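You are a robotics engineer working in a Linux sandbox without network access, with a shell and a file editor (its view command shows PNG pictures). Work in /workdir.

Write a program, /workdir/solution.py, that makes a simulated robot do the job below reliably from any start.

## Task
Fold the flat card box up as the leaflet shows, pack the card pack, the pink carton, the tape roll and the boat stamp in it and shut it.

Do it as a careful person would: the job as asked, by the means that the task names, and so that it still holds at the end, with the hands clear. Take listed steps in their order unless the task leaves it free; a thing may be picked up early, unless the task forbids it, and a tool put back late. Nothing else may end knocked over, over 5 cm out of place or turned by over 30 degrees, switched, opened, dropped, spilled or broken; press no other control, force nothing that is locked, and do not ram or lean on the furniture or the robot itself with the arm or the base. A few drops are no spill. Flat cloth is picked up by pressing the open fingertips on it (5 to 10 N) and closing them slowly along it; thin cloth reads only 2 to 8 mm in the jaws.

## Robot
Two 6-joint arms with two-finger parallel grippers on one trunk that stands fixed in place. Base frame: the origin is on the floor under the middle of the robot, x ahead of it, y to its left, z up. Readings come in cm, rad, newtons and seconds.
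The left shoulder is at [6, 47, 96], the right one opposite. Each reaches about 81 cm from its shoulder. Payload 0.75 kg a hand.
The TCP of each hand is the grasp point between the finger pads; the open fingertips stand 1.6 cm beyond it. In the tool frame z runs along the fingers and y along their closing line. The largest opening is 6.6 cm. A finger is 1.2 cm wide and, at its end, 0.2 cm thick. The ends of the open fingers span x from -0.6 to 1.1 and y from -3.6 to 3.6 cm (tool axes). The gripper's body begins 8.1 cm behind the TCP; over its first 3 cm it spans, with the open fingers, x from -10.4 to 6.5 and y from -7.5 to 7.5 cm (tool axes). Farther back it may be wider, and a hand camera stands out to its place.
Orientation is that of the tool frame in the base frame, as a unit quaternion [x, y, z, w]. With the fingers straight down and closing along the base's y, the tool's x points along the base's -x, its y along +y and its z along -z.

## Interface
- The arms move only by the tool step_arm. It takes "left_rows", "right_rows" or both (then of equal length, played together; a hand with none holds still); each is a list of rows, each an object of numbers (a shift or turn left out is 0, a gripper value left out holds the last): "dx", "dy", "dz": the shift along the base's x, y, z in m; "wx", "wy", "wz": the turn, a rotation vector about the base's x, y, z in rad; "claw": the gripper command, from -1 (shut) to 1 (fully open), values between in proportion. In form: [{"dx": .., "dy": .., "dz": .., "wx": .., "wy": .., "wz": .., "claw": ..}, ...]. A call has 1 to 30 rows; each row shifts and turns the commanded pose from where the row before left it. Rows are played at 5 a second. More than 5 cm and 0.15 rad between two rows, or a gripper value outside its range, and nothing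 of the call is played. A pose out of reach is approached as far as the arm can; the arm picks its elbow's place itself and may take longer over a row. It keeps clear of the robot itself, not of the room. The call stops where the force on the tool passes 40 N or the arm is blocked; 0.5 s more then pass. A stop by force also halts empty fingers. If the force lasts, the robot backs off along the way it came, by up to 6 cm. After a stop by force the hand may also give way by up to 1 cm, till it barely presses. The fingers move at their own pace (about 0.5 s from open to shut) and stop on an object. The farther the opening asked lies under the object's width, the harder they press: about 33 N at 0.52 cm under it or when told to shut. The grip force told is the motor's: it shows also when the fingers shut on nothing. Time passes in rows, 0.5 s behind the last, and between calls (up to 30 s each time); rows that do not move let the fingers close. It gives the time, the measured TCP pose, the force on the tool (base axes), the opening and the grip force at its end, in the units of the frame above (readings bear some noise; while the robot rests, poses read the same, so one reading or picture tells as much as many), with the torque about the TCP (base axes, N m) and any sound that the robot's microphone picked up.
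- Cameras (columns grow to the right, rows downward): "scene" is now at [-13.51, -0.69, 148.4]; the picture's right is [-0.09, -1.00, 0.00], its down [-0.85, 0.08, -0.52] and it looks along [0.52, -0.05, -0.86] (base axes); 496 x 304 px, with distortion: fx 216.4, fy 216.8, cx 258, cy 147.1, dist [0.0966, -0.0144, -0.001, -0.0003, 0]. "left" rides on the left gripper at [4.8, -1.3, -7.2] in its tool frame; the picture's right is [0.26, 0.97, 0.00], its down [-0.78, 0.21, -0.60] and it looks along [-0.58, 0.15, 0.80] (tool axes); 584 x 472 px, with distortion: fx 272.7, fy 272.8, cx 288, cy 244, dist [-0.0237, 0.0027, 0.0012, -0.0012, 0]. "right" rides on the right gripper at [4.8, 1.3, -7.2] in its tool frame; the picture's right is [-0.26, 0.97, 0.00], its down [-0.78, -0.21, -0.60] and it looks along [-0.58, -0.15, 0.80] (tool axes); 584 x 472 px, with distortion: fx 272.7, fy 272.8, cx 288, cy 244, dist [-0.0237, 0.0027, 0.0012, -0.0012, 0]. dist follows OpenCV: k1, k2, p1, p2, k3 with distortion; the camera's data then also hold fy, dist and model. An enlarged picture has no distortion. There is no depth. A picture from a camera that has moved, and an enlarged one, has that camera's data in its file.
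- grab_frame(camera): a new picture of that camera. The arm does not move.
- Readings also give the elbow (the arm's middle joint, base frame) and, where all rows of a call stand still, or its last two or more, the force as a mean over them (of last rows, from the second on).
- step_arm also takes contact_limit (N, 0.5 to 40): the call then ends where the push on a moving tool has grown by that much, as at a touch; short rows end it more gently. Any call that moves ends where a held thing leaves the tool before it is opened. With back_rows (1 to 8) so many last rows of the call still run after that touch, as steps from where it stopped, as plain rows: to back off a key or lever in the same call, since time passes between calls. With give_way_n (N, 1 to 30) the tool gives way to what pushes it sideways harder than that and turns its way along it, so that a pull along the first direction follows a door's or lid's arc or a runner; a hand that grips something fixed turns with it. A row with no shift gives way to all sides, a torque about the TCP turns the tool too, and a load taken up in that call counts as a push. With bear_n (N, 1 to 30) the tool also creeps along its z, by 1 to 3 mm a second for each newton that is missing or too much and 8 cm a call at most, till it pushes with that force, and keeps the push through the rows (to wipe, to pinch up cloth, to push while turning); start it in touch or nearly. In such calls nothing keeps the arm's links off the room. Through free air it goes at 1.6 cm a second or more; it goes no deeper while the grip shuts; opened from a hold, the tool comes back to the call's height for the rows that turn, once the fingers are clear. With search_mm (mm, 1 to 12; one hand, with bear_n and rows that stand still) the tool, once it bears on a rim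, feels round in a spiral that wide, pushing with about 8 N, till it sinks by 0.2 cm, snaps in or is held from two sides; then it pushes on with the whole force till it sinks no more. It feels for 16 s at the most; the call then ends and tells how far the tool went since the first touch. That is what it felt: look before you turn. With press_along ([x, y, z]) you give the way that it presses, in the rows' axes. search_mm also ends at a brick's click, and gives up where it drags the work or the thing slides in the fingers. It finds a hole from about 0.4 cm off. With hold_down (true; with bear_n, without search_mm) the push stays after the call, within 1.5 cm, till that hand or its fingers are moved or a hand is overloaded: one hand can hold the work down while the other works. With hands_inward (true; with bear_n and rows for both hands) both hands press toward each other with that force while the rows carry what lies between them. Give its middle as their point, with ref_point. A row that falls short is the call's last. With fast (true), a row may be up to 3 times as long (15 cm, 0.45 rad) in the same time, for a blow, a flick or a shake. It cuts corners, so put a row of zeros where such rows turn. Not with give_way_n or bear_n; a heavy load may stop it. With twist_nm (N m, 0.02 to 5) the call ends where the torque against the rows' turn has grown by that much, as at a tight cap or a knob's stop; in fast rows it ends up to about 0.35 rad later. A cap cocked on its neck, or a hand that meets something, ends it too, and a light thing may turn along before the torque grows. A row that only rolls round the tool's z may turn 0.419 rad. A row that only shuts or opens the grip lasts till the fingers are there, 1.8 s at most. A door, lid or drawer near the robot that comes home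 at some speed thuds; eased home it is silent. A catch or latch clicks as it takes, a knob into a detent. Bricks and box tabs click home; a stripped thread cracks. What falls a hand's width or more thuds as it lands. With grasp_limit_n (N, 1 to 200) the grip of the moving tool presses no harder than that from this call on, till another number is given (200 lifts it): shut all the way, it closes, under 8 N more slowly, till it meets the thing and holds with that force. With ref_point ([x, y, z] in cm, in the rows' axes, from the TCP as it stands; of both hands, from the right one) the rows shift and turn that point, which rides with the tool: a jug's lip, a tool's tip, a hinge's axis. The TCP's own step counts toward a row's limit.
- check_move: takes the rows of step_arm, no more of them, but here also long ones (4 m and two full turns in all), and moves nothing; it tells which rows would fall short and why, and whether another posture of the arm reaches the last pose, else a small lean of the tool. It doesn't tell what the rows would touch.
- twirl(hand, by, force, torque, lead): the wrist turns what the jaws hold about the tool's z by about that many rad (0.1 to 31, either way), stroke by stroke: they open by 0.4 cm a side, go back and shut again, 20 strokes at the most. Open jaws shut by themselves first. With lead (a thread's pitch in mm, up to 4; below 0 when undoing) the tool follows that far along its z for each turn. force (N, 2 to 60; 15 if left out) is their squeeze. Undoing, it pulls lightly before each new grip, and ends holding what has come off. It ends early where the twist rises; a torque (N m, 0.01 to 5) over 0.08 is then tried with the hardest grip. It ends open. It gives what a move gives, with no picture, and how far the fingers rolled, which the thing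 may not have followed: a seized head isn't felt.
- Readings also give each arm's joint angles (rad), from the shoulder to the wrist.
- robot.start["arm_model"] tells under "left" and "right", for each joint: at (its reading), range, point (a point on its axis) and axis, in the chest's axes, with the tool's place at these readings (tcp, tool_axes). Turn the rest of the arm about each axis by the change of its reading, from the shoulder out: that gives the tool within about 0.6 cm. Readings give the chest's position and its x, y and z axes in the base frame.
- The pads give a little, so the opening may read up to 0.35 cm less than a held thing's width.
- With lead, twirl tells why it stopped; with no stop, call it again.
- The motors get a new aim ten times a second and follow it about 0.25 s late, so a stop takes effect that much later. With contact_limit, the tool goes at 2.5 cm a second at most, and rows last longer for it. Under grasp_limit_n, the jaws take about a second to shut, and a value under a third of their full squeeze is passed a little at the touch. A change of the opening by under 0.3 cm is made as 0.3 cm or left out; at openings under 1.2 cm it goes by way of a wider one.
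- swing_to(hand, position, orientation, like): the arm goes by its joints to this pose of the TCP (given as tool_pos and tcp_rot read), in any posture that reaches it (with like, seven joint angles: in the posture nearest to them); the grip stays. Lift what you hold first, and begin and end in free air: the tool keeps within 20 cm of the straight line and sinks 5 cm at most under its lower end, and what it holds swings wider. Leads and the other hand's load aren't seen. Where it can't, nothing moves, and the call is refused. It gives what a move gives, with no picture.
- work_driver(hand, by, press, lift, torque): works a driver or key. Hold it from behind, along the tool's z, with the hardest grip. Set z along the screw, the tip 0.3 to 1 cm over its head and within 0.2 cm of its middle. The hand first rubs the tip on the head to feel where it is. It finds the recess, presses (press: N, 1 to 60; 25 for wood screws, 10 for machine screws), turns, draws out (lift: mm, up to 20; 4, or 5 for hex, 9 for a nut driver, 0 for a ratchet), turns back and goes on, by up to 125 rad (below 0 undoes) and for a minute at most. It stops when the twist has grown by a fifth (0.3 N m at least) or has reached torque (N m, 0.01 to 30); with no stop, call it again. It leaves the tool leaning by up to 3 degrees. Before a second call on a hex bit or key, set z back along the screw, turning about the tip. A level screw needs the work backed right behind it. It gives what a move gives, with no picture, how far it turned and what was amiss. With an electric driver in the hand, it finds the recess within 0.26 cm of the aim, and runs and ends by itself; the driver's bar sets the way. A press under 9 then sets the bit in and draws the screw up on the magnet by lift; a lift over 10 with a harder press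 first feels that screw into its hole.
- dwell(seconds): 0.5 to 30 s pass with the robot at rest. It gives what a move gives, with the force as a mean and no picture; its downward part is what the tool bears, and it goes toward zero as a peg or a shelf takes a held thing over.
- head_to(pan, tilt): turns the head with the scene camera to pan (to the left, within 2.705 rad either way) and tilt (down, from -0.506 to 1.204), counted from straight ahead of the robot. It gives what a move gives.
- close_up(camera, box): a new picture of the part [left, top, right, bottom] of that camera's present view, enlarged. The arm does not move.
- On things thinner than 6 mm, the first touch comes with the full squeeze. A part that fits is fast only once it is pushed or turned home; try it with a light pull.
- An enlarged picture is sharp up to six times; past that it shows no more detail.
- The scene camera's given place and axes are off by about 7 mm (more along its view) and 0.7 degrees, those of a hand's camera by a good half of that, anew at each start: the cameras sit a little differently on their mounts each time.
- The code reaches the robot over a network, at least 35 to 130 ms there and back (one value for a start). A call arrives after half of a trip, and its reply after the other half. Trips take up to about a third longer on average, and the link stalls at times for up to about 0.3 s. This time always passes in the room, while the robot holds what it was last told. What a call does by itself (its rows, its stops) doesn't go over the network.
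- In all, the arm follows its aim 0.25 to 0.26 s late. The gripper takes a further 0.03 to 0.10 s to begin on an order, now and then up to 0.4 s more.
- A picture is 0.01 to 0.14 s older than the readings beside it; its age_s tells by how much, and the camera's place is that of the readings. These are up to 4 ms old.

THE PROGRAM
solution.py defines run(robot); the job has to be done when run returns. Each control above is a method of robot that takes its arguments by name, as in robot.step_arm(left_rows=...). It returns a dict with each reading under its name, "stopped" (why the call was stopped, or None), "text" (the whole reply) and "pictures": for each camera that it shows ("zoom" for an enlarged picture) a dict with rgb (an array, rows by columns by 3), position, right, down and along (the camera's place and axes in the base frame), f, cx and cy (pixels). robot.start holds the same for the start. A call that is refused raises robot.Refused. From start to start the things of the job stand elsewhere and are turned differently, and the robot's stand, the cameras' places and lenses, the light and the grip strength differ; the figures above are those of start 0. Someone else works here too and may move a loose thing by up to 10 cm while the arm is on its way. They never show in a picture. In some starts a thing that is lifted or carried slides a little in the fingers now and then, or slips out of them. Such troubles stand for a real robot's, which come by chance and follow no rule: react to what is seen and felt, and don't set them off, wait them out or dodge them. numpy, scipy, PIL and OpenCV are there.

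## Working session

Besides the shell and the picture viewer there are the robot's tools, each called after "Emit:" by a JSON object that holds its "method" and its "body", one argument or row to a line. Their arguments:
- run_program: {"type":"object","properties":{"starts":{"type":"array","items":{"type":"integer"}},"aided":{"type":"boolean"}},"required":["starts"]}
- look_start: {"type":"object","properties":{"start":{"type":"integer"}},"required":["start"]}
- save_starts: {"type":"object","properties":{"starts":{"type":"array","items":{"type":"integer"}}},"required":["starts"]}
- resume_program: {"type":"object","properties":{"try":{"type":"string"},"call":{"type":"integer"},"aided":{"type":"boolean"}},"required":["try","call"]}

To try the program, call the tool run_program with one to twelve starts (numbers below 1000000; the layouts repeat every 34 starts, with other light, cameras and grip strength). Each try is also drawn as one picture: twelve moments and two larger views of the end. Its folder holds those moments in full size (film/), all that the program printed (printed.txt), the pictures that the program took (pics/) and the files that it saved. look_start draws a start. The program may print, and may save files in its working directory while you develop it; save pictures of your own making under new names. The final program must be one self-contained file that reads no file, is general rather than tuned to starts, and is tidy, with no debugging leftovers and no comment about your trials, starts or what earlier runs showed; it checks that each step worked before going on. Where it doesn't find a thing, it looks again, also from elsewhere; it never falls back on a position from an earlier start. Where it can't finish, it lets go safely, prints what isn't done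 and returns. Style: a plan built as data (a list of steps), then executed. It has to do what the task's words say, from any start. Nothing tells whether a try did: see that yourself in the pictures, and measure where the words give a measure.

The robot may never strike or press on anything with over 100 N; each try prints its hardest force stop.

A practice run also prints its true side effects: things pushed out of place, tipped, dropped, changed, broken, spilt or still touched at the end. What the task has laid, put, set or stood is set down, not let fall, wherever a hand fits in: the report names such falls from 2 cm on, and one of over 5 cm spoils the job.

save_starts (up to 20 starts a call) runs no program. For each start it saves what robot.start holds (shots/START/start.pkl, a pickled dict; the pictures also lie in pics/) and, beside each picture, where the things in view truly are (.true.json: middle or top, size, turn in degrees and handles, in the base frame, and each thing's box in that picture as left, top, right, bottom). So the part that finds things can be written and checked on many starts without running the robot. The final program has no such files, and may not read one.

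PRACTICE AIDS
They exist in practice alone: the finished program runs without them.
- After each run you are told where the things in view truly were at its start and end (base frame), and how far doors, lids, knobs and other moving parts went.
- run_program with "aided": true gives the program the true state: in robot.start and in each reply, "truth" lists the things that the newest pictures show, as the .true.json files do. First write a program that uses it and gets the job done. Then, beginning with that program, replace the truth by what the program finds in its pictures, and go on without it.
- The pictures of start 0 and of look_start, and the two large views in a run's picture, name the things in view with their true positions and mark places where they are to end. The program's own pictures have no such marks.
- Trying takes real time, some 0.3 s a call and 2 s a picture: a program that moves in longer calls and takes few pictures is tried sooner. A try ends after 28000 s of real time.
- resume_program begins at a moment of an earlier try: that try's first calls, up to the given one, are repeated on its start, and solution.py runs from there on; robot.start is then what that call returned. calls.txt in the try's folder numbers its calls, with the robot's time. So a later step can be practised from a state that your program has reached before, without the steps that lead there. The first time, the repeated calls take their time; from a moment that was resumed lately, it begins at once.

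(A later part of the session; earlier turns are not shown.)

```bash
cd /workdir; cat dev/calib.py dev/room.py dev/pack.py dev/spot.py dev/plan.py
```

```text
# ---------------------------------------------------------------- learning the errors of arms and cameras

ERRORS = np.r_[np.radians([1.5, 1, 1, 3, 2.5, 3]), 0.5, 0.4, 0.2, np.radians([0.5, 0.5]), [0.6] * 3, np.radians([0.4] * 3)]


class Shot:
    """A picture of a hand's camera with the joint readings that go with it."""

    def __init__(self, hand):
        self.hand, self.picture = hand, hand.bot.call("grab_frame", camera=hand.side)["pictures"][hand.side]
        self.q, self.opening, self.reading, self.other = hand.q, hand.opening, hand.reading, hand.bot.other(hand).balls
        self.plain = View(self.picture)

    def camera(self, errors):
        (p0, R0), (p, R) = self.reading, Arm(*self.hand.build, errors).pose(self.q)
        return p + R @ ((self.plain.position - p0) @ R0 + errors[11:14]), R @ turn(errors[14:]) @ R0.T @ self.plain.axes

    def view(self, margin=10):
        view, (p, R) = View(self.picture), self.hand.arm.pose(self.q)
        view.position, view.axes = self.camera(self.hand.errors)
        finger = np.array([(x, y, z) for xs, ys, z in (((-0.5, 1), (0, 0.3), 1.7), ((-1.6, 1.9), (0, 3.6), -4), ((-1.6, 1.9), (0,), -6))
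                           for x in xs for y in ys])
        for side in (1, -1):
            view.hide(p + ((finger + (0, self.opening / 2, 0)) * (1, side, 1)) @ R.T, margin)
        view.hide_spheres(self.other)
        return view


def fit_camera(view, box, reaches=(50, 35, 22, 12, 6, 4, 3), spread=(1.5, 0.06)):
    """Move a view's camera till the box lies as in its picture. Returns the share of edges found, and the information."""
    position, axes, x = view.position, view.axes, np.zeros(6)

    def pose(x):
        return position + x[:3], turn(x[3:]) @ axes

    for reach in reaches:
        edges = Edges(view, box).match(reach)
        x, information = solve(lambda x: edges.misses(box, pose(x)), x, np.diag(np.repeat(spread, 3) ** -2.0),
                               0.15 * edges.weight, max(1, reach / 2.5), 2)
        view.position, view.axes = pose(x)
    return (edges.weight * (np.abs(edges.misses(box)) < 1.5)).sum() / max(80, len(edges.weight)), information


def shown_share(hand, pose, dots):
    """Roughly which share of these points the hand's camera shows clear of the fingers."""
    q = (dots - pose[0]) @ pose[1] - (4.8, 0, -7.2)
    depth = np.maximum(q @ (-0.58, 0, 0.81), 1e-3)
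    down = q @ (-0.81, 0, -0.58) / depth
    return ((np.abs(q[:, 1]) < depth) & (down > -0.85) & (down < 0.1)).mean()


def viewpoints(hand, box, count):
    """Poses, as unlike each other as may be, from which the hand's camera shows most of the box."""
    random, dots, keep, found = np.random.default_rng(0), box.dots(), Keep([box]), []
    toward = unit((hand.arm.shoulder - box.middle) * (1, 1, 0))
    for _ in range(4000):
        place = box.middle + 9 * toward + random.uniform((-12, -12, 7), (12, 12, 14))
        pose = at(place, leaning(heading(random.uniform(0, 360)), heading(random.uniform(0, 360)) * random.uniform(0, 48)), OPEN)
        if shown_share(hand, pose, dots) > 0.65 and strain(hand, pose, keep, True)[0] < 0.2:
            found.append(pose)
    if len(found) < count:
        raise Trouble(f"the {hand.side} hand finds no view of the box")
    qs = np.array([hand.arm.joints(*pose[:2]) for pose in found]) * (3, 2, 2, 1, 1.5, 0.7)
    chosen = [int(qs[:, 5].argmin())]
    while len(chosen) < count:
        chosen.append(int(np.linalg.norm(qs[:, None] - qs[chosen], axis=2).min(1).argmax()))
    return [found[i] for i in sorted(chosen, key=lambda i: qs[i, 5])]


def resect(shot, box, rough):
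    """A shot's view with the camera put where the picture of the box says it is, and that pose's weight."""
    view = shot.view(25 if rough else 10)
    if rough:
        seen = search_box(view, box, 7, range(-12, 13, 2))
        F = box.axes @ seen.axes.T
        view.position, view.axes = box.middle + F @ (view.position - seen.middle), F @ view.axes
    share, information = fit_camera(view, box, (35, 22, 12, 6, 4, 3) if rough else (12, 6, 4, 3))
    scatter = np.linalg.inv(information) + np.diag(np.repeat((0.05, 0.002), 3) ** 2)
    return share, view, np.linalg.cholesky(np.linalg.inv(scatter)).T


def fit_hands(hands, shots, box):
    """Find both hands' errors and the box's true place from their pictures of it.

    Returns the box, and the least number of one hand's pictures that agree with the result.
    """
    size = len(ERRORS)
    for rough in (True, False, False):
        fits = [(shot, view, whiten) for shot in shots for share, view, whiten in [resect(shot, box, rough)] if share > 0.55]
        if len(fits) < 6:
            return box, 0

        def misses(x):
            F, rows = about(UP, x[-1]), []
            for shot, view, whiten in fits:
                position, axes = shot.camera(x[hands.index(shot.hand) * size:][:size])
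                seen = box.middle + (x[-3], x[-2], 0) + F @ (view.position - box.middle)
                rows.append(whiten @ np.r_[position - seen, rotvec(axes @ (F @ view.axes).T)])
            return np.concatenate(rows)

        x = np.concatenate([hand.errors for hand in hands] + [np.zeros(3)])
        for noise in (50, 10, 3):
            x, _ = solve(misses, x, np.diag(np.r_[ERRORS, ERRORS, 3, 3, 3] ** -2), noise ** 2, noise, 2)
        agreeing = [shot.hand for (shot, _, _), miss in zip(fits, np.abs(misses(x)).reshape(-1, 6)) if miss.max() < 4]
        log('   calib', len(fits), len(agreeing), x[-3:])  # dbg
        for k, hand in enumerate(hands):
            hand.correct(x[k * size:][:size])
        box = box.moved(box.middle + (x[-3], x[-2], 0), box.yaw + x[-1])
    return box, min(agreeing.count(hand) for hand in hands)


# ---------------------------------------------------------------- the table and what else is on it

def table_edge(view):
    """The table's front edge: the direction into the table, and how far along it the edge lies."""
    tone = np.float32(np.clip(view.rgb.sum(2) / view.table.sum() * 1.3, 0, 1) * np.clip(1.4 - 4 * np.abs(view.warm), 0, 1))
    offsets, best = np.arange(0, 36, 0.1), (-np.inf,)
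    for degrees in np.arange(33, 57, 0.5):
        inward = heading(degrees)
        points = offsets[:, None, None] * inward + np.arange(10, 60, 0.5)[:, None] * cross(inward, UP) + UP * TABLE
        pixels = view.project(points)
        shown, tones = open_to(view, points) & (pick(view.warm, pixels) < 0.6), pick(tone, pixels)
        steps = (np.maximum(0, tones[8:] - tones[:-8]) * shown[8:]).sum(1)
        if steps.max() > best[0]:
            best = steps.max(), inward, offsets[steps.argmax() + 4]
    if best[0] < 5:
        raise Trouble("the table's edge is not to be seen")
    return best[1:]


def clutter(view, inward, edge):
    """Points of what lies on the table. The leaflet, large and white, is taken to rise from its rim."""
    cells = grid((55, 15), 50, 0.5, TABLE + 0.9)
    rgb, warm = (pick(image, view.project(cells)) for image in (view.rgb, view.warm))
    shown = open_to(view, cells) & (cells @ inward > edge + 1)
    near = np.linalg.norm(cells[..., :2] - (35, 10), axis=2) < 48
    table = np.percentile(rgb[shown & near & (np.abs(warm) < 0.3)], 60, axis=0)
    white = np.uint8(shown & ((rgb / table).min(2) > 1.3))
    coloured = np.uint8(shown & (np.abs(warm) > 0.5) & (rgb.max(2) > 0.6 * table.max()))
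    tall = np.zeros_like(white)
    for outline in cv2.findContours(cv2.morphologyEx(white, cv2.MORPH_CLOSE, np.ones((3, 3))), cv2.RETR_EXTERNAL, cv2.CHAIN_APPROX_SIMPLE)[0]:
        if cv2.contourArea(outline) > 400:
            cv2.fillConvexPoly(tall, cv2.convexHull(outline), 1)
    rise = np.minimum(0.35 * cv2.distanceTransform(tall, cv2.DIST_L2, 3), 20)[..., None]
    points = cells + (view.position - cells) * rise / (view.position[2] - TABLE)
    taken = (tall | cv2.morphologyEx(coloured | white, cv2.MORPH_OPEN, np.ones((4, 4)))) > 0
    return np.vstack([points[::3, ::3][(taken & near)[::3, ::3]], NOWHERE])


# ---------------------------------------------------------------- the goods

BOARD = 0.9                 # thickness of the board on which the goods lie
GOODS_BOARD = (17.0, 19.0, BOARD)
# size; place (u, v) in the box; the jaws' line there, from u; the jaws' possible lines on the thing, from its length
GOODS = {"tape roll": ((4.0, 4.0, 1.6), (2.15, -2.3), 0, range(0, 180, 15)),
         "pink carton": ((4.0, 4.0, 1.6), (2.15, 2.6), 0, (0, 90)),
         "card pack": ((7.0, 5.0, 1.6), (-3.9, 0.2), 90, (90,)),
         "boat stamp": ((3.6, 2.8, 1.7), (6.0, 0.0), 90, (0,))}


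class Good:
    """One of the things to pack: the middle of its underside, and the heading of its length."""

    def __init__(self, name, foot, yaw):
        self.name, self.foot, self.yaw, self.size = name, np.array(foot, float), yaw, GOODS[name][0] if name in GOODS else GOODS_BOARD

    def width(self, line):
        return self.size[line == 90]


def spin_to_place(good, box, line, lean, flip, half_turns):
    return wrapped(box.yaw + GOODS[good.name][2] - good.yaw - line, 180) + 180 * half_turns


def take_stroke(good, box):
    """Take a thing by its sides, carry it low over the wall and set it down at its place."""
    place = box.point("floor", *GOODS[good.name][1], CARD / 2)

    def make(line, lean, flip, half_turns):
        jaws = heading(good.yaw + line)
        back, slant = cross(jaws, UP), np.sin(np.radians(lean))
        R = leaning(jaws * flip, back * lean)
        hold = UP * (0.35 + 0.8 * abs(slant)) - back * 0.4 * slant
        spin = spin_to_place(good, box, line, lean, flip, half_turns)

        def pose(t, height, width):
            F, foot = about(UP, spin * t), good.foot + (place - good.foot) * t
            return at(np.r_[foot[:2], height] + F @ hold, F @ R, width)
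        wide, loose, high = min(OPEN, good.width(line) + 2.2), good.width(line) + 0.7, TABLE + WALL + 1.5
        return [pose(0, high, wide), pose(0, good.foot[2], wide)] + [pose(t, high, good.width(line)) for t in np.linspace(0, 1, 6)] + \
               [pose(1, place[2], loose), pose(1, high, loose)]
    return make


def take_settings(name):
    return [(abs(lean) / 100 + abs(half_turns) / 10, (line, lean, flip, half_turns))
            for line in GOODS[name][3] for lean in (0, 10, -10, 20, -20, 30, -30, 38, -38) for flip in (1, -1) for half_turns in (-1, 0, 1)]


def drag_stroke(good, shift):
    """Both fingertips bear on a thing's top and draw it along."""
    def make(lean, flip):
        R = leaning(cross(shift, UP) * flip, unit(shift) * lean)
        top = good.foot + UP * (good.size[2] + 0.8 * abs(np.sin(np.radians(lean))))
        return [at(top + shift * t, R, min(OPEN, good.size[1] - 1.8)) for t in np.linspace(0, 1, 8)]
    return make


DRAG_SETTINGS = [(abs(lean) / 100, (lean, flip)) for lean in (-45, -38, -30, -20, -10, 10, 20, 30, 38, 45) for flip in (1, -1)]


# ---------------------------------------------------------------- finding the goods by their prints

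def oval(u, v, a, b):
    return [(u + a * np.cos(t), v + b * np.sin(t)) for t in np.arange(0, 2 * np.pi, 0.2)]


def patch(u, v):
    return oblong(u - 0.2, u + 0.2, v - 0.16, v + 0.16)


# the upper faces, as outlines in cm with their colours in parts of the table's grey
PRINTS = {
    "tape roll": [(oval(0, 0, 2, 2), (0.5, 1.2, 1.2)), (oval(0, 0, 1.3, 1.3), (0.8, 0.62, 0.42))],
    "pink carton": [(oblong(-2, 2, -2, 2), (1.9, 1.2, 1.4)), (oval(0, 0.15, 1.27, 1.27), (1.9, 1.55, 1.35))]
                   + [(patch(u, v), (0.7, 0.5, 0.5)) for u, v in ((-0.37, 1.3), (-1.02, -0.78), (1.02, -0.78))],
    "card pack": [(oblong(-3.5, 3.5, -2.5, 2.5), (2.0, 1.95, 1.9)), (oblong(-3.15, 3.15, 0.6, 2.15), (1.75, 1.75, 1.75)),
                  (oblong(-3.15, 3.15, -0.3, 0.6), (1.37, 1.34, 1.16)), (oblong(-3.15, 3.15, -2.15, -0.3), (1.07, 1.06, 0.7)),
                  (oval(0.75, -1.4, 2.2, 0.42), (1.35, 1.44, 1.5)), (oblong(-3.0, -1.3, -1.7, -0.4), (0.6, 0.6, 0.45))],
    "boat stamp": [(oblong(-1.8, 1.8, -1.4, 1.4), (1.8, 1.5, 1.15)), (oblong(-1.25, 1.25, -1.1, -0.45), (1.35, 1.09, 0.8)),
                   (oblong(-0.7, 0.7, -0.72, -0.33), (0.55, 0.5, 0.45)), (oblong(-0.04, 0.04, -0.33, 0.95), (1.0, 0.85, 0.7))],
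}


WOOD = np.array([1.75, 1.4, 1.0], np.float32)


def tint(colours):
    """Colours on a scale on which more light only adds a constant, and wood is neutral."""
    return np.log((colours + 0.2) / (WOOD + 0.2)).astype(np.float32)


def painted(name, yaw, step):
    """A thing's upper face as a picture from above, its mean brightness taken off, and the weight of each pixel."""
    fine, half = 0.04, int(np.hypot(*GOODS[name][0][:2]) / 2 / step) + 2
    size = int(round((2 * half + 1) * step / fine))
    image = np.zeros((size, size, 4), np.float32)
    for outline, colour in PRINTS[name]:
        corners = np.array(outline) @ about(UP, yaw)[:2, :2].T
        cv2.fillPoly(image, [np.int32(np.round((corners[:, ::-1] / fine + (size - 1) / 2) * 16))], (*colour, 1), shift=4)
    image = cv2.resize(cv2.GaussianBlur(image, (0, 0), 0.1 / fine), (2 * half + 1,) * 2, interpolation=cv2.INTER_AREA)
    face, weight = tint(image[..., :3] / np.maximum(image[..., 3:], 0.01)), np.clip(image[..., 3] * 4 - 3, 0, 1)
    weight /= weight.sum()
    return face - (face.mean(2) * weight).sum(), weight


def match_print(view, name, top, half, step, yaws):
    """How well (up to 1), where and at which yaw a thing's print shows in the level square about `top`."""
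    cells = grid(top, half + 4.5, step, top[2])
    footprint = step * view.f / np.linalg.norm(top - view.position)
    image = tint(pick(cv2.GaussianBlur(view.rgb, (0, 0), 0.4 * footprint), view.project(cells)) / view.table)
    planes = np.dstack([image.mean(2), (image ** 2).sum(2), ~open_to(view, cells)]).astype(np.float32)
    outside, best = np.abs(cells - top).max(2) > half, (-np.inf,)
    for yaw in yaws:
        face, weight = painted(name, yaw, step)
        mean, square, hidden = cv2.split(cv2.filter2D(planes, -1, weight))
        shared = sum(cv2.filter2D(image[..., c], -1, face[..., c] * weight) for c in range(3))
        scores = 2 * shared / (square - 3 * mean ** 2 + ((face ** 2).sum(2) * weight).sum()) - hidden / 2 - 9 * outside
        cell = np.unravel_index(scores.argmax(), scores.shape)
        best = max(best, (scores[cell], cells[cell], yaw), key=lambda found: found[0])
    return best


def sighted(view, good, half=1.5, turns=range(-12, 13, 3)):
    """A thing's exact place near where it is thought to be, and how well it shows there."""
    rise = UP * good.size[2]
    score, top, yaw = match_print(view, good.name, good.foot + rise, half, 0.08, good.yaw + np.array(turns if "roll" not in good.name else [0]))
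    return score, Good(good.name, top - rise, yaw)


def search_good(view, name, around, half, board):
    """Look for a thing over a wide square; it lies on the board or on the table."""
    height = GOODS[name][0][2]
    _, top, yaw = match_print(view, name, np.r_[around[:2], TABLE + BOARD + height], half, 0.2, range(0, 1 if "roll" in name else 360, 12))
    if np.any(np.abs((top - board.foot) @ about(UP, board.yaw))[:2] > np.array(board.size[:2]) / 2):
        top += (top - view.position) * BOARD / (view.position - top)[2]
    return sighted(view, Good(name, top - UP * height, yaw), 0.8)


def search_board(view, around, half, yaws):
    cells = grid(around, half + 15, 0.25, TABLE + BOARD * 0.6)
    evidence = np.clip(3 * pick(view.warm, view.project(cells)) - 1.5, -1, 1) * open_to(view, cells)
    length, width, _ = GOODS_BOARD
    corners = np.c_[oblong(-length / 2, length / 2, -width / 2, width / 2), np.zeros(4)]
    score, middle, yaw = best_place(evidence, cells, lambda yaw: [corners @ about(UP, yaw).T], yaws, half)
    return score, Good("board", np.r_[middle[:2], TABLE], yaw)


# ---------------------------------------------------------------- choosing and reaching poses

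CHOSE = []  # dbg
FINGERS = 8                 # the first spheres of an arm are those of its fingers


def leaning(closing, lean=(0, 0, 0)):
    """Tool axes: fingers down, then the wrist leant along `lean`, whose length is in degrees."""
    R, degrees = frame(-UP, closing), np.linalg.norm(lean)
    return about(cross(UP, lean), degrees) @ R if degrees > 1e-6 else R


def at(point, R, width=0.0, finger=0):
    """The pose that has the fingertips' middle, or with finger = 1 or -1 that fingertip, at the point."""
    return point - R @ (0, finger * width / 2, TIP), R, width


def shifted(pose, shift):
    return pose[0] + shift, pose[1], pose[2]


def gap_to_dots(balls, dots):
    return cdist(balls[:, :3], dots).min(1) - balls[:, 3]


def crowding(balls, others):
    gaps = cdist(balls[:, :3], others[:, :3]) - balls[:, 3:] - others[:, 3]
    return max(0.0, 1 - (gaps.min() - 1.0) / 3.0)


class Keep:
    """Points of the box to keep off: all of them with the gripper's body, those that stand up with the fingers too.

    The fingers may touch the panels named in `worked`.
    """

    def __init__(self, boxes, worked=()):
        self.body = np.vstack([box.dots() for box in boxes if box] + [NOWHERE])
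        rest = np.vstack([box.dots([name]) for box in boxes if box for name in PANELS if name not in worked] + [NOWHERE])
        self.fingers = rest[rest[:, 2] > TABLE + 2.2]


def off_deck(balls):
    return (np.hypot(np.maximum(0, balls[:, 0] - DECK_X), np.maximum(0, balls[:, 2] - DECK_Z)) - balls[:, 3]).min()


def strain(hand, pose, keep, aloft=False):
    """How cramped a pose is (0 is free, 1 touches the room, the box or a joint's end), and the arm's spheres."""
    bot = hand.bot
    q = hand.arm.joints(*pose[:2])
    balls = hand.arm.balls(q, pose[2])
    z, r, deck = balls[:, 2], balls[:, 3], off_deck(balls) - 1.0
    if deck < 5:
        deck = min(deck, off_deck(hand.motors.balls(q, pose[2])) - 1.9)   # the robot's own guard goes by the motors
    body = slice(0 if aloft else FINGERS, None)
    beside = np.maximum(0, bot.edge - balls[:, :3] @ bot.inward)
    gaps = [(hand.arm.slack(q), 0.3),
            (deck, 1.6),
            ((np.hypot(beside, np.maximum(0, z - TABLE)) - r)[body].min() - 0.3, 1.5),
            (gap_to_dots(balls[body], bot.things).min() - 0.5, 2.0),
            (gap_to_dots(balls[body], keep.body).min(), 1.5),
            (gap_to_dots(balls[:FINGERS], keep.fingers).min(), 1.2)]
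    hand.why = int(np.argmax([1 - gap / wanted for gap, wanted in gaps]))  # dbg
    return max(max(0.0, 1 - gap / wanted) for gap, wanted in gaps), balls


def rate(hand, make, settings, keep):
    """The workable settings of a stroke, best first: (cost, setting, spheres swept).

    `settings` holds pairs of an extra cost and the arguments with which `make` gives the stroke's poses.
    """
    rated = []
    why = [0] * 7  # dbg
    for extra, setting in settings:
        worst, swept, q0 = 0.0, [], None
        for pose in make(*setting):
            q = hand.arm.joints(*pose[:2])
            cramped, balls = strain(hand, pose, keep)
            worst, q0 = max(worst, cramped, 0 if q0 is None else np.abs(q - q0).max() - 1.2), q
            swept.append(balls)
            if worst >= 1:
                why[hand.why if cramped >= 1 else 6] += 1  # dbg
                break
        else:
            rated.append((extra + worst ** 2, setting, np.vstack(swept)))
    if not rated: CHOSE[:] = 'none fits', hand.side, why  # dbg
    return sorted(rated, key=lambda r: r[0])


def best_pair(firsts, seconds):
    """The least cost, and the settings for it, at which two hands can work and keep apart."""
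    best, least = None, np.inf
    for a in firsts:
        for b in seconds:
            if a[0] + b[0] >= least:
                break
            crowded = crowding(a[2], b[2])
            if crowded < 1 and a[0] + b[0] + crowded ** 2 < least:
                best, least = (a[1], b[1]), a[0] + b[0] + crowded ** 2
                parts = (a[0], b[0], crowded)  # dbg
    if best is None:
        raise Trouble("there is no room for the hands")
    CHOSE[:] = np.array(parts), best  # dbg
    return least, *best


def choose(hand, make, settings, keep):
    """The best setting of a stroke while the other hand stays where it is."""
    return best_pair(rate(hand, make, settings, keep), [(0, None, hand.bot.other(hand).balls)])[1]


def travel(hand, goal, box):
    """Through free air to the goal, by the shortest of a few routes that keeps clear."""
    arm, width = hand.arm, goal[2]
    q0, q1 = arm.joints(*hand.aim[:2]), arm.joints(*goal[:2])

    def raised(q, by):
        return q + by * np.array([0, 1, -0.3, 0, 0, 0])

    def drawn_in(q):
        return np.r_[q[0], 1.7, 2.0, 0, 1.25, (q0[5] + q1[5]) / 2]

    routes = [[]] + [[raised(q0, by), raised(q1, by)] for by in (0.1, 0.2, 0.35)]
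    routes += [[raised(q0, by), drawn_in(q0), drawn_in(q1), raised(q1, by)] for by in (0.1, 0.3)]
    if abs(q1[0] - q0[0]) > 0.9:
        routes = routes[-2:]
    best, least = None, np.inf
    others, keep = hand.bot.other(hand).balls, Keep([box])

    def cramped(pose):
        own, balls = strain(hand, pose, keep, aloft=True)
        return max(own, crowding(balls, others))

    floor = max(0.3, *(cramped((*arm.pose(q), width)) for q in (q0, q1)))
    for route in routes:
        stops, poses = [q0] + route + [q1], []
        for a, b in zip(stops, stops[1:]):
            n = int(max(1, np.abs(b - a) @ [1, 0.7, 0.7, 0.7, 0.7, 0.7] / 0.13, abs(b[0] - a[0]) / 0.07))
            poses += [(*arm.pose(a + (b - a) * t), width) for t in np.arange(1, n + 1) / n]
        worst = max(map(cramped, poses))
        if worst < least:
            best, least = poses, worst
        if worst <= floor + 0.1:
            break
    if least > max(1.0, floor + 0.1):
        raise Trouble(f"the {hand.side} hand finds no free way")
    if hand.play_rows(best, True):
        raise Trouble(f"the {hand.side} hand met something on its way")


def leeway(bot, box):
    """How far (cm) the box is from the deck, from the other things, and from tipping off the table."""
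    dots = box.dots()
    raised = dots[dots[:, 2] > TABLE + 2.6]
    return min(raised[:, 0].min(initial=99) - DECK_X - 0.3, cdist(dots[:, :2], bot.things[:, :2]).min() - 0.8,
               box.middle @ bot.inward - bot.edge - 4)


def fitted_in(bot, box):
    """The box shifted as little as will give it room."""
    shifts = sorted((np.array([x, y, 0.0]) for x in range(-5, 6) for y in range(-5, 8)), key=np.linalg.norm)
    best, least = None, np.inf
    for shift in shifts:
        if np.linalg.norm(shift) >= least:
            break
        moved = Box(box.middle + shift, box.axes, box.angles)
        cost = np.linalg.norm(shift) + 8 * max(0, 1.0 - leeway(bot, moved))
        if cost < least:
            best, least = moved, cost
    return best


def passage(bot, box, middle, yaw):
    """States of the box on a clear way over the table to that place."""
    spin = wrapped(yaw - box.yaw)
    count = int(max(abs(spin) / 12, np.linalg.norm(middle - box.middle) / 4)) + 1
    return [box] + [fitted_in(bot, box.moved(box.middle + (middle - box.middle) * t, box.yaw + spin * t))
                    for t in np.arange(1, count + 1) / count]
```

```bash
cd /workdir; cat dev/fold.py dev/moves.py
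```

```text
# ---------------------------------------------------------------- strokes: the poses of a hand, given the box

def grip_pose(box, name, along, reach, width, skew, flip, off=0.0):
    """Jaws about a panel, the tips `reach` from its crease and `off` to its outer side."""
    c, out, normal = box.hinge(name)
    axis = cross(out, normal)
    F = about(axis, box.angles[name])
    R = F @ about(normal, skew) @ frame(-out, normal * flip)
    return at(c + axis * along + F @ (out * reach - normal * off), R, width)


def backed(pose, by):
    return shifted(pose, -by * pose[1][:, 2])


def pin_stroke(box, name):
    def make(u, v, tilt, toward, spin):
        return [at(box.point(name, u, v, CARD / 2), leaning(heading(spin), heading(toward) * tilt))]
    return make


def pin_settings(spots):
    leans = [(0, 0)] + [(tilt, toward) for tilt in (15, 30) for toward in range(0, 360, 45)]
    return [(cost + tilt / 150, (u, v, tilt, toward, spin))
            for cost, u, v in spots for tilt, toward in leans for spin in range(0, 360, 45)]


def skews(limit, step=10):
    return [(abs(skew) / 100, (skew, flip)) for skew in range(-limit, limit + 1, step) for flip in (1, -1)]


def start_stroke(box):
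    """Take the overhanging right front ear in the jaws and turn the right side up by it."""
    def make(skew, flip):
        def pose(angle, width, off=0.0):
            return grip_pose(box.folded({"right side": angle}), "right side", 9.0, 1.6, width, skew, flip, off)
        return [backed(pose(45, 6, 2), 4), pose(45, 6, 2), pose(45, 2.5, 0.6), pose(45, 0)] + \
               [pose(angle, 0) for angle in (60, 75, 90, 100, 85, 70, 52)] + [pose(52, 3), backed(pose(52, 3), 5)]
    return make


def wall_stroke(name, along, boxes, reach=2.0):
    """Take a wall in the jaws, lead it through these states of the box and let go."""
    def make(skew, flip):
        def pose(box, width):
            low = np.clip((75 - box.angles[name]) / 25, 0, 1)
            return grip_pose(box, name, along, reach, width, skew, flip, -0.33 if name == "front wall" else -0.22 * low * width)
        return [backed(pose(boxes[0], 3), 4), pose(boxes[0], 3)] + [pose(box, 0) for box in boxes] + \
               [pose(boxes[-1], 2), backed(pose(boxes[-1], 2), 5)]
    return make


def hinged(box, name, by):
    """The box with that panel left where it is and all the rest turned up about its crease."""
    c, out, normal = box.hinge(name)
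    F = about(cross(out, normal), -by)
    return Box(c + F @ (box.middle - c), F @ box.axes, dict(box.angles, **{name: box.angles[name] + by}))


def press_stroke(box, name, length):
    """One finger pad pushes a raised panel over, and its tip lays it flat."""
    c, out, normal = box.hinge(name)
    axis, start = cross(out, normal), box.angles[name] - 8

    def make(along, first, last, skew, flip):
        def pose(angle):
            lean = np.interp(angle, [45, 110], [first, last])
            L, F = about(axis, -lean), about(axis, angle)
            way = L @ -normal if angle < 90 - lean else F @ -out
            edge = c + axis * along + F @ (out * length - normal * CARD / 2)
            point = edge + way * min(np.interp(angle, [40, 70], [1.3, 0.9]), (edge[2] - TABLE - 0.45) / max(0.1, -way[2]))
            return at(point, L @ about(out, skew) @ frame(-normal, out * flip), 4.0, flip)
        poses = [pose(angle) for angle in np.linspace(start, 136, int((136 - start) / 12) + 2)]
        return [shifted(poses[0], out * 1.2)] + poses
    return make


def ear_stroke(box, name):
    """One fingertip drags an ear round, low down so that the side wall stays up; then the jaws pinch the two together."""
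    crease, out = PANELS[name][1:3]
    inward, out, up = box.axes @ (-np.sign(crease[0]), 0, 0), box.axes @ out, box.axes[:, 2]
    foot, radius = box.point("floor", np.sign(crease[0]) * HALF_U, crease[1]), 4.1 if "front" in name else 3.4
    spin = cross(out, inward)

    def make(skew, last, flip):
        def pose(angle):
            late, F = np.interp(angle, [52, 100], [0, 1]), about(spin, np.clip(angle, -25, 25))
            R = leaning(inward * flip, (1 - late) * F @ (skew * out - 31 * inward) + late * (skew * out - last * inward))
            point = foot + radius * about(spin, angle) @ out + up * np.interp(angle, [0, 90], [1.1, 1.5])
            return at(point, R, np.interp(angle, [45, 85], [0, 6]), flip)
        first = min(box.angles[name], 100) - 30
        poses = [pose(angle) for angle in np.linspace(first, 130, int((130 - first) / 15) + 2)]
        return poses + [at(foot - out * 3.0 + inward * 0.3 + up * 1.6, poses[-1][1], width) for width in (3.5, 0.0)]
    return make


FRONT = ("front wall", "wall top", "inner wall")
# The wall's top is buckled before the wall stands up, or the wall would push the ears in under the inner wall.
ROLL = np.array([(12, 8, 6), (16, 26, 9), (20, 46, 12), (32, 56, 13), (50, 58, 13), (66, 60, 13), (79, 64, 13), (84, 74, 13),
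                 (87, 84, 14), (88, 85, 19), (88, 86, 30), (88, 88, 42), (88, 88, 54)])


def roll_stroke(box):
    """One finger lifts the front wall and rolls its inner part over; then the jaws pinch the two together, low down."""
    U, V, W = box.axes.T
    now, foot = np.array([box.angles[name] for name in FRONT]), box.point("floor", 0, -HALF_V)

    def make(u, first, last, skew, flip):
        def pose(angles):
            total, bent = sum(angles), box.folded(dict(zip(FRONT, angles)))
            lean = np.interp(total, [26, 70, 120, 190], [first, 15, last, 0])
            R = about(U, lean) @ about(V, skew) @ frame(-W, V * flip)
            inset = np.interp(total, [192, 204, 218, 230], [1.3, 1.1, 0.7, 0.3])
            point = bent.point("inner wall", u, -15.85, -CARD / 2)
            if total < 110 - lean:      # the card's edge lies on the finger's slanting back
                point += 1.3 * R[:, 2] - 0.45 * flip * R[:, 1]
            else:
                point += inset * bent.place("inner wall")[0][:, 1]
            return at(point, R, np.interp(total, [120, 170, 186, 192, 204, 218, 230], [0, 5.6, 5.2, 4.0, 3.9, 3.75, 3.45]), flip)

        def swung(angle, wider=0.0):
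            """The jaws span a wall that is rolled already, and turn with it."""
            (p, R, width), F = pose((88, *now[1:])), about(U, 88 - angle)
            return foot + F @ (p - foot - V * wider / 2), F @ R, min(OPEN, width + wider)

        if now[1] + now[2] > 90:
            poses = [backed(swung(now[0], 2), 4), swung(now[0], 2)] + [swung(angle) for angle in np.linspace(now[0], 88, 4)]
            poses += [pose(angles) for angles in ROLL[-3:] if sum(angles[1:]) > min(140, now[1] + now[2])]
        else:
            poses = [pose(now)] + [pose(np.maximum(angles, now * (1, 1, 0))) for angles in ROLL if sum(angles) > sum(now) + 8]
            poses.insert(0, shifted(poses[0], -V * 2.5))
        return poses + [at(box.point("floor", u, v, 0.5), poses[-1][1], width) for v, width in ((-5.5, 3.0), (-5.95, 2.0), (-6.35, 0.0))]
    return make


def click_stroke(box):
    """The lower fingertip of the slightly open jaws comes down on the front wall's top."""
    def make(u, tilt, toward, spin):
        R = leaning(heading(box.yaw + spin), heading(box.yaw + toward) * tilt)
        return [at(box.point("floor", u, -6.25, WALL + 0.35), R, 1.2, -np.sign(R[2, 1]))]
    return make


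def tipped(box, by):
    """The box tipped forward over the foot of its front wall."""
    F, foot = about(box.axes[:, 0], by), box.point("floor", 0, -HALF_V)
    return Box(foot + F @ (box.middle - foot), F @ box.axes, box.angles)


def lift_stroke(box, first):
    """Take the raised lid's end in the jaws and stand the back wall up by it, pulling so that the lid stays straight."""
    def make(along, skew, flip):
        def pose(angle, width, pull=0.0):
            return grip_pose(box.folded({"back wall": angle, "lid": 0}), "lid", along, 10.3 + pull, width, skew, flip)
        return [backed(pose(first, OPEN), 9), pose(first, OPEN), pose(first + 4, 0)] + \
               [pose(angle, 0, 0.7) for angle in (first + 10, 75, 88, 99)] + [pose(angle, 0, 0.3) for angle in (80, 65, 50)] + \
               [pose(50, 3), backed(pose(50, 3), 7)]
    return make


def bend_stroke(box, name, last):
    """Take a wing or the flap of the lid in the jaws, turn it about its crease and let it spring back."""
    def make(along, skew, flip, lid):
        def pose(angle, width):
            back = box.angles["back wall"] + lid * np.clip(angle / last, 0, 1)
            return grip_pose(box.folded({name: angle, "back wall": back}), name, along, 1.8, width, skew, flip)
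        first, rest = box.angles[name], 0.565 * last - 2
        return [backed(pose(first, 4), 6), pose(first, 4)] + [pose(angle, 0) for angle in np.linspace(first, last, 8)] + \
               [pose(angle, 0) for angle in np.linspace(last, rest, 4)[1:]] + [pose(rest, 2), backed(pose(rest, 2), 6)]
    return make


def pinch_stroke(box, name):
    """One finger lies behind the lid, the other on the rim of a wing or the flap: shutting, they crease it sharply."""
    def make(along, skew, flip, behind, upright):
        lift = max(0, upright - box.angles["back wall"] - box.angles["lid"])

        def pose(angle, wider, raised=1.0):
            c, out, normal = box.folded({key: box.angles[key] + raised * lift / 2 for key in ("back wall", "lid")}).hinge(name)
            axis = cross(out, normal)
            back = c + axis * along - out * behind - normal * CARD / 2
            span = c + axis * along + about(axis, angle) @ (out * 3.45 - normal * CARD / 2) - back
            tilt = np.degrees(np.arctan2(span @ out, span @ normal)) - 8 * np.cos(np.radians(skew))
            F = about(axis, -max(0, tilt - (1 - raised) * lift * (name == "lid flap")))
            R, width = F @ about(normal, skew) @ frame(-out, normal * flip), np.clip(span @ F @ normal + wider, 0, OPEN)
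            return at(back - F @ normal * max(0, wider) / 2 * (1 - raised * (lift > 0)), R, width, -flip)
        first = box.angles[name]
        last = pose(175, -1)
        return [backed(pose(first, 1.4, 0), 6), pose(first, 1.4, 0), pose(first, 1.0, 0.5), pose(first, 0.6)] + \
               [pose(angle, -0.3) for angle in np.linspace(first + 5, 160, 9)] + [last, last, pose(130, 1, 0.5), backed(pose(130, 1, 0.5), 6)]
    return make


TUCK = [(63, 60), (64, 76), (65, 92), (66, 104), (68, 112), (72, 112), (76, 110)]


def shut_stroke(box):
    """The shut fingers push the lid up and over. Then the jaws open: one finger stays on the lid, one backs the back wall."""
    U, V, W = box.axes.T
    back, lid = box.angles["back wall"], box.angles["lid"]

    def make(u, skew, flip):
        def axes(lean):
            return about(U, -lean) @ frame(-W, V * flip) @ about((0, 1, 0), skew)

        def push(back, lid, off=0.0):
            total = back + lid
            bent, v = box.folded({"back wall": back, "lid": lid}), 10.98 + np.interp(total, [70, 110], [10.3, 7.5])
            point = bent.point("lid", u, v, -np.interp(total, [45, 75], [1.3, 0.2]) - off)
            return at(point, axes(np.interp(total, [110, 150], [50, 15])))

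        def straddle(lid, behind=CARD / 2, below=0.9):
            slope = np.radians(90 - lid)
            lean = slope + np.arcsin((CARD / 2 - behind * np.sin(slope) + below * np.cos(slope)) / OPEN)
            return at(box.point("floor", u, HALF_V + behind, WALL - below), axes(np.degrees(lean)), OPEN, flip)

        totals = [total for total in range(50, 151, 10) if total > back + lid + 4]
        backs = np.interp(totals, [back + lid, 115, 130], [back, 80, 90])
        first = push(back, lid, 1.2)
        return [backed(first, 6), first] + [push(b, total - b) for b, total in zip(backs, totals)] + \
               [straddle(62, 0.9, -1.5), straddle(62, 1.0, 0.7)] + [straddle(lid) for lid, _ in TUCK + [(80, 0), (86, 0)]]
    return make


def tuck_stroke(box):
    """The fingertips first bear on the front wall's top, then push the flap in behind it."""
    U, V, W = box.axes.T

    def make(u, lean, skew, flip):
        R = about(U, lean) @ about(V, skew) @ frame(-W, V * flip)

        def pose(lid, flap, off=0.0):
            bent = box.folded({"back wall": 90, "lid": lid, "lid flap": max(flap, box.angles["lid flap"])})
            return at(bent.point("lid flap", u, 25.5, -CARD / 2 - 0.1 - off), R)
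        hold = at(box.point("floor", u, -6.25, WALL + CARD / 2), R, 1.2, flip)
        return [hold, backed(hold, 5), pose(*TUCK[0], 1.5)] + [pose(*angles) for angles in TUCK]
    return make


# ---------------------------------------------------------------- plain moves

PARK = {"left": np.array([29.0, 37.0, 96.0]), "right": np.array([28.0, -33.0, 96.0])}
WORK = np.array([35.0, 5.0, TABLE])      # the middle of the place where both hands reach


def natural(hand, point, spin=0.0):
    """Tool axes that lean toward the shoulder only as far as the reach needs."""
    back = (hand.arm.shoulder - point) * (1, 1, 0)
    lean = np.clip((np.linalg.norm(back) - 55) * 2.6, 0, 45)
    return leaning(about(UP, spin) @ cross(back, UP), unit(back) * lean)


def park(bot):
    """Both hands go out of the scene camera's way and turn their own cameras to the work, the higher one first."""
    for hand in sorted(bot.hands, key=lambda hand: -hand.pose[0][2]):
        place = PARK[hand.side]
        away = unit((place - WORK) * (1, 1, 0))
        if np.linalg.norm(hand.pose[0] - place) > 3:
            travel(hand, (place, leaning(cross(away, UP), away * 36), OPEN), bot.box)


def lead(hand, way, step=0.8, free=False):
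    """Follow the poses; where the opening changes much, the hand waits for its fingers."""
    poses, width = [], hand.aim[2]
    for pose in way:
        poses += [pose] * (3 if abs(pose[2] - width) > 1.4 else 1)
        width = pose[2]
    if hand.move(poses, step, 0.08, free):
        raise Trouble(f"the {hand.side} hand was stopped")


def seize(hand, way):
    """Follow the poses, the last of which shuts the jaws on card."""
    lead(hand, way)
    if not 0.1 < hand.opening < 1.3:
        raise Trouble(f"the card isn't in the {hand.side} hand's jaws")


def nudge(hand, pose, rows=1):
    """Go to a pose while the jaws work on card, which may slip in them or keep the arm from going all the way."""
    for _ in range(3):
        stopped = hand.move([pose] * (3 if abs(pose[2] - hand.aim[2]) > 1.4 else rows), 0.9, 0.08)
        if not stopped:
            break
        if "held thing" not in stopped and "out of reach" not in stopped:
            raise Trouble(f"the {hand.side} hand was stopped")


def knead(hand, way, rows=2):
    """Follow the poses one by one, each from where the hand has truly got to."""
    for pose in way:
        nudge(hand, pose, rows)
        hand.resume()


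def urge(hand, way, most=0.07):
    """Follow the poses against a resistance: the command runs ahead by what the hand falls short."""
    for pose in way:
        for _ in range(3):
            nudge(hand, pose)
            hand.push = np.clip(hand.push + 0.8 * (hand.arm.joints(*pose[:2]) - hand.q), -most, most)
            if np.linalg.norm(hand.pose[0] - pose[0]) < 0.45:
                break


def urge_both(bot, lefts, rights, most=0.07):
    """As `urge`, for the two hands at once."""
    for goals in zip(lefts, rights):
        goals = dict(zip((bot.left, bot.right), goals))
        for _ in range(3):
            stopped = bot.step({hand: hand.rows(between([hand.aim, goal], 0.6, 0.06)) for hand, goal in goals.items()})
            if stopped and "held thing" not in stopped:
                raise Trouble("the hands were stopped")
            for hand, goal in goals.items():
                hand.push = np.clip(hand.push + 0.8 * (hand.arm.joints(*goal[:2]) - hand.q), -most, most)
            if all(np.linalg.norm(hand.pose[0] - goal[0]) < 0.3 for hand, goal in goals.items()):
                break


def ease(hand):
    """Take the push out of the command."""
    hand.push, hand.aim = np.zeros(6), (*hand.pose, hand.aim[2])


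def settle(hand, pose):
    for _ in range(4):
        lead(hand, [pose], 1.0, True)
        if np.linalg.norm(hand.pose[0] - pose[0]) < 0.15:
            break


def hover(hand, pose, box, height=6.0):
    travel(hand, shifted(pose, UP * height), box)


def alight(hand, pose):
    lead(hand, [shifted(pose, UP * 2)], 3.0, True)
    settle(hand, pose)


def bear(hand, newtons, direction=-UP, **options):
    """Creep on till the fingertips push that hard in this direction."""
    beyond = hand.arm.give(hand.q, direction * (newtons + 3))
    hand.bot.step({hand: STILL * 10}, bear_n=newtons, press_along=unit(beyond).tolist(), **options)
    hand.command = (hand.command[0] + beyond, hand.command[1])


def pin(hand, pose, newtons=14):
    """From above the pose, set the fingertips down and keep them pushing."""
    alight(hand, shifted(pose, UP * 0.6))
    bear(hand, newtons, hold_down=True)


def rise(hand, by=7.0, way=None):
    p, R = hand.pose
    way = unit(UP - R[:, 2]) if way is None else way
    lead(hand, [(p + way * d, R, hand.aim[2]) for d in (0.1, 0.5, 1.2, by)], 3.0, True)


def draw(bot, ways, newtons):
    """The hands bear on what lies under them and draw it over the table along their ways."""
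    for hand, way in ways.items():
        alight(hand, shifted(way[0], UP * 0.6))

    def play(rows):
        if bot.step(rows, bear_n=newtons, press_along=[0, 0, -1]):
            raise Trouble("the hands were stopped")

    play(dict.fromkeys(ways, STILL * 8))
    offs = {hand: hand.pose[0] - way[0][0] for hand, way in ways.items()}
    for first in (1, -1):
        play({hand: hand.rows([shifted(pose, offs[hand]) for pose in way[first:]]) for hand, way in ways.items()})
    for hand in ways:
        rise(hand)


def let_go(bot):
    """Whatever the hands are at: open them a little and draw them up and back, gripping ones first."""
    for hand in sorted(bot.hands, key=lambda hand: -hand.opening):
        p, R = hand.pose
        if p[2] < TABLE + 21:
            ease(hand)
            width, way = min(OPEN, hand.opening + 3), unit(UP - 2 * R[:, 2])
            for pose in [(p, R, width)] * 2 + [(p + way * d, R, width) for d in (1, 4, 8)]:
                with suppress(Trouble):
                    hand.move([pose, pose], 1.5)
```

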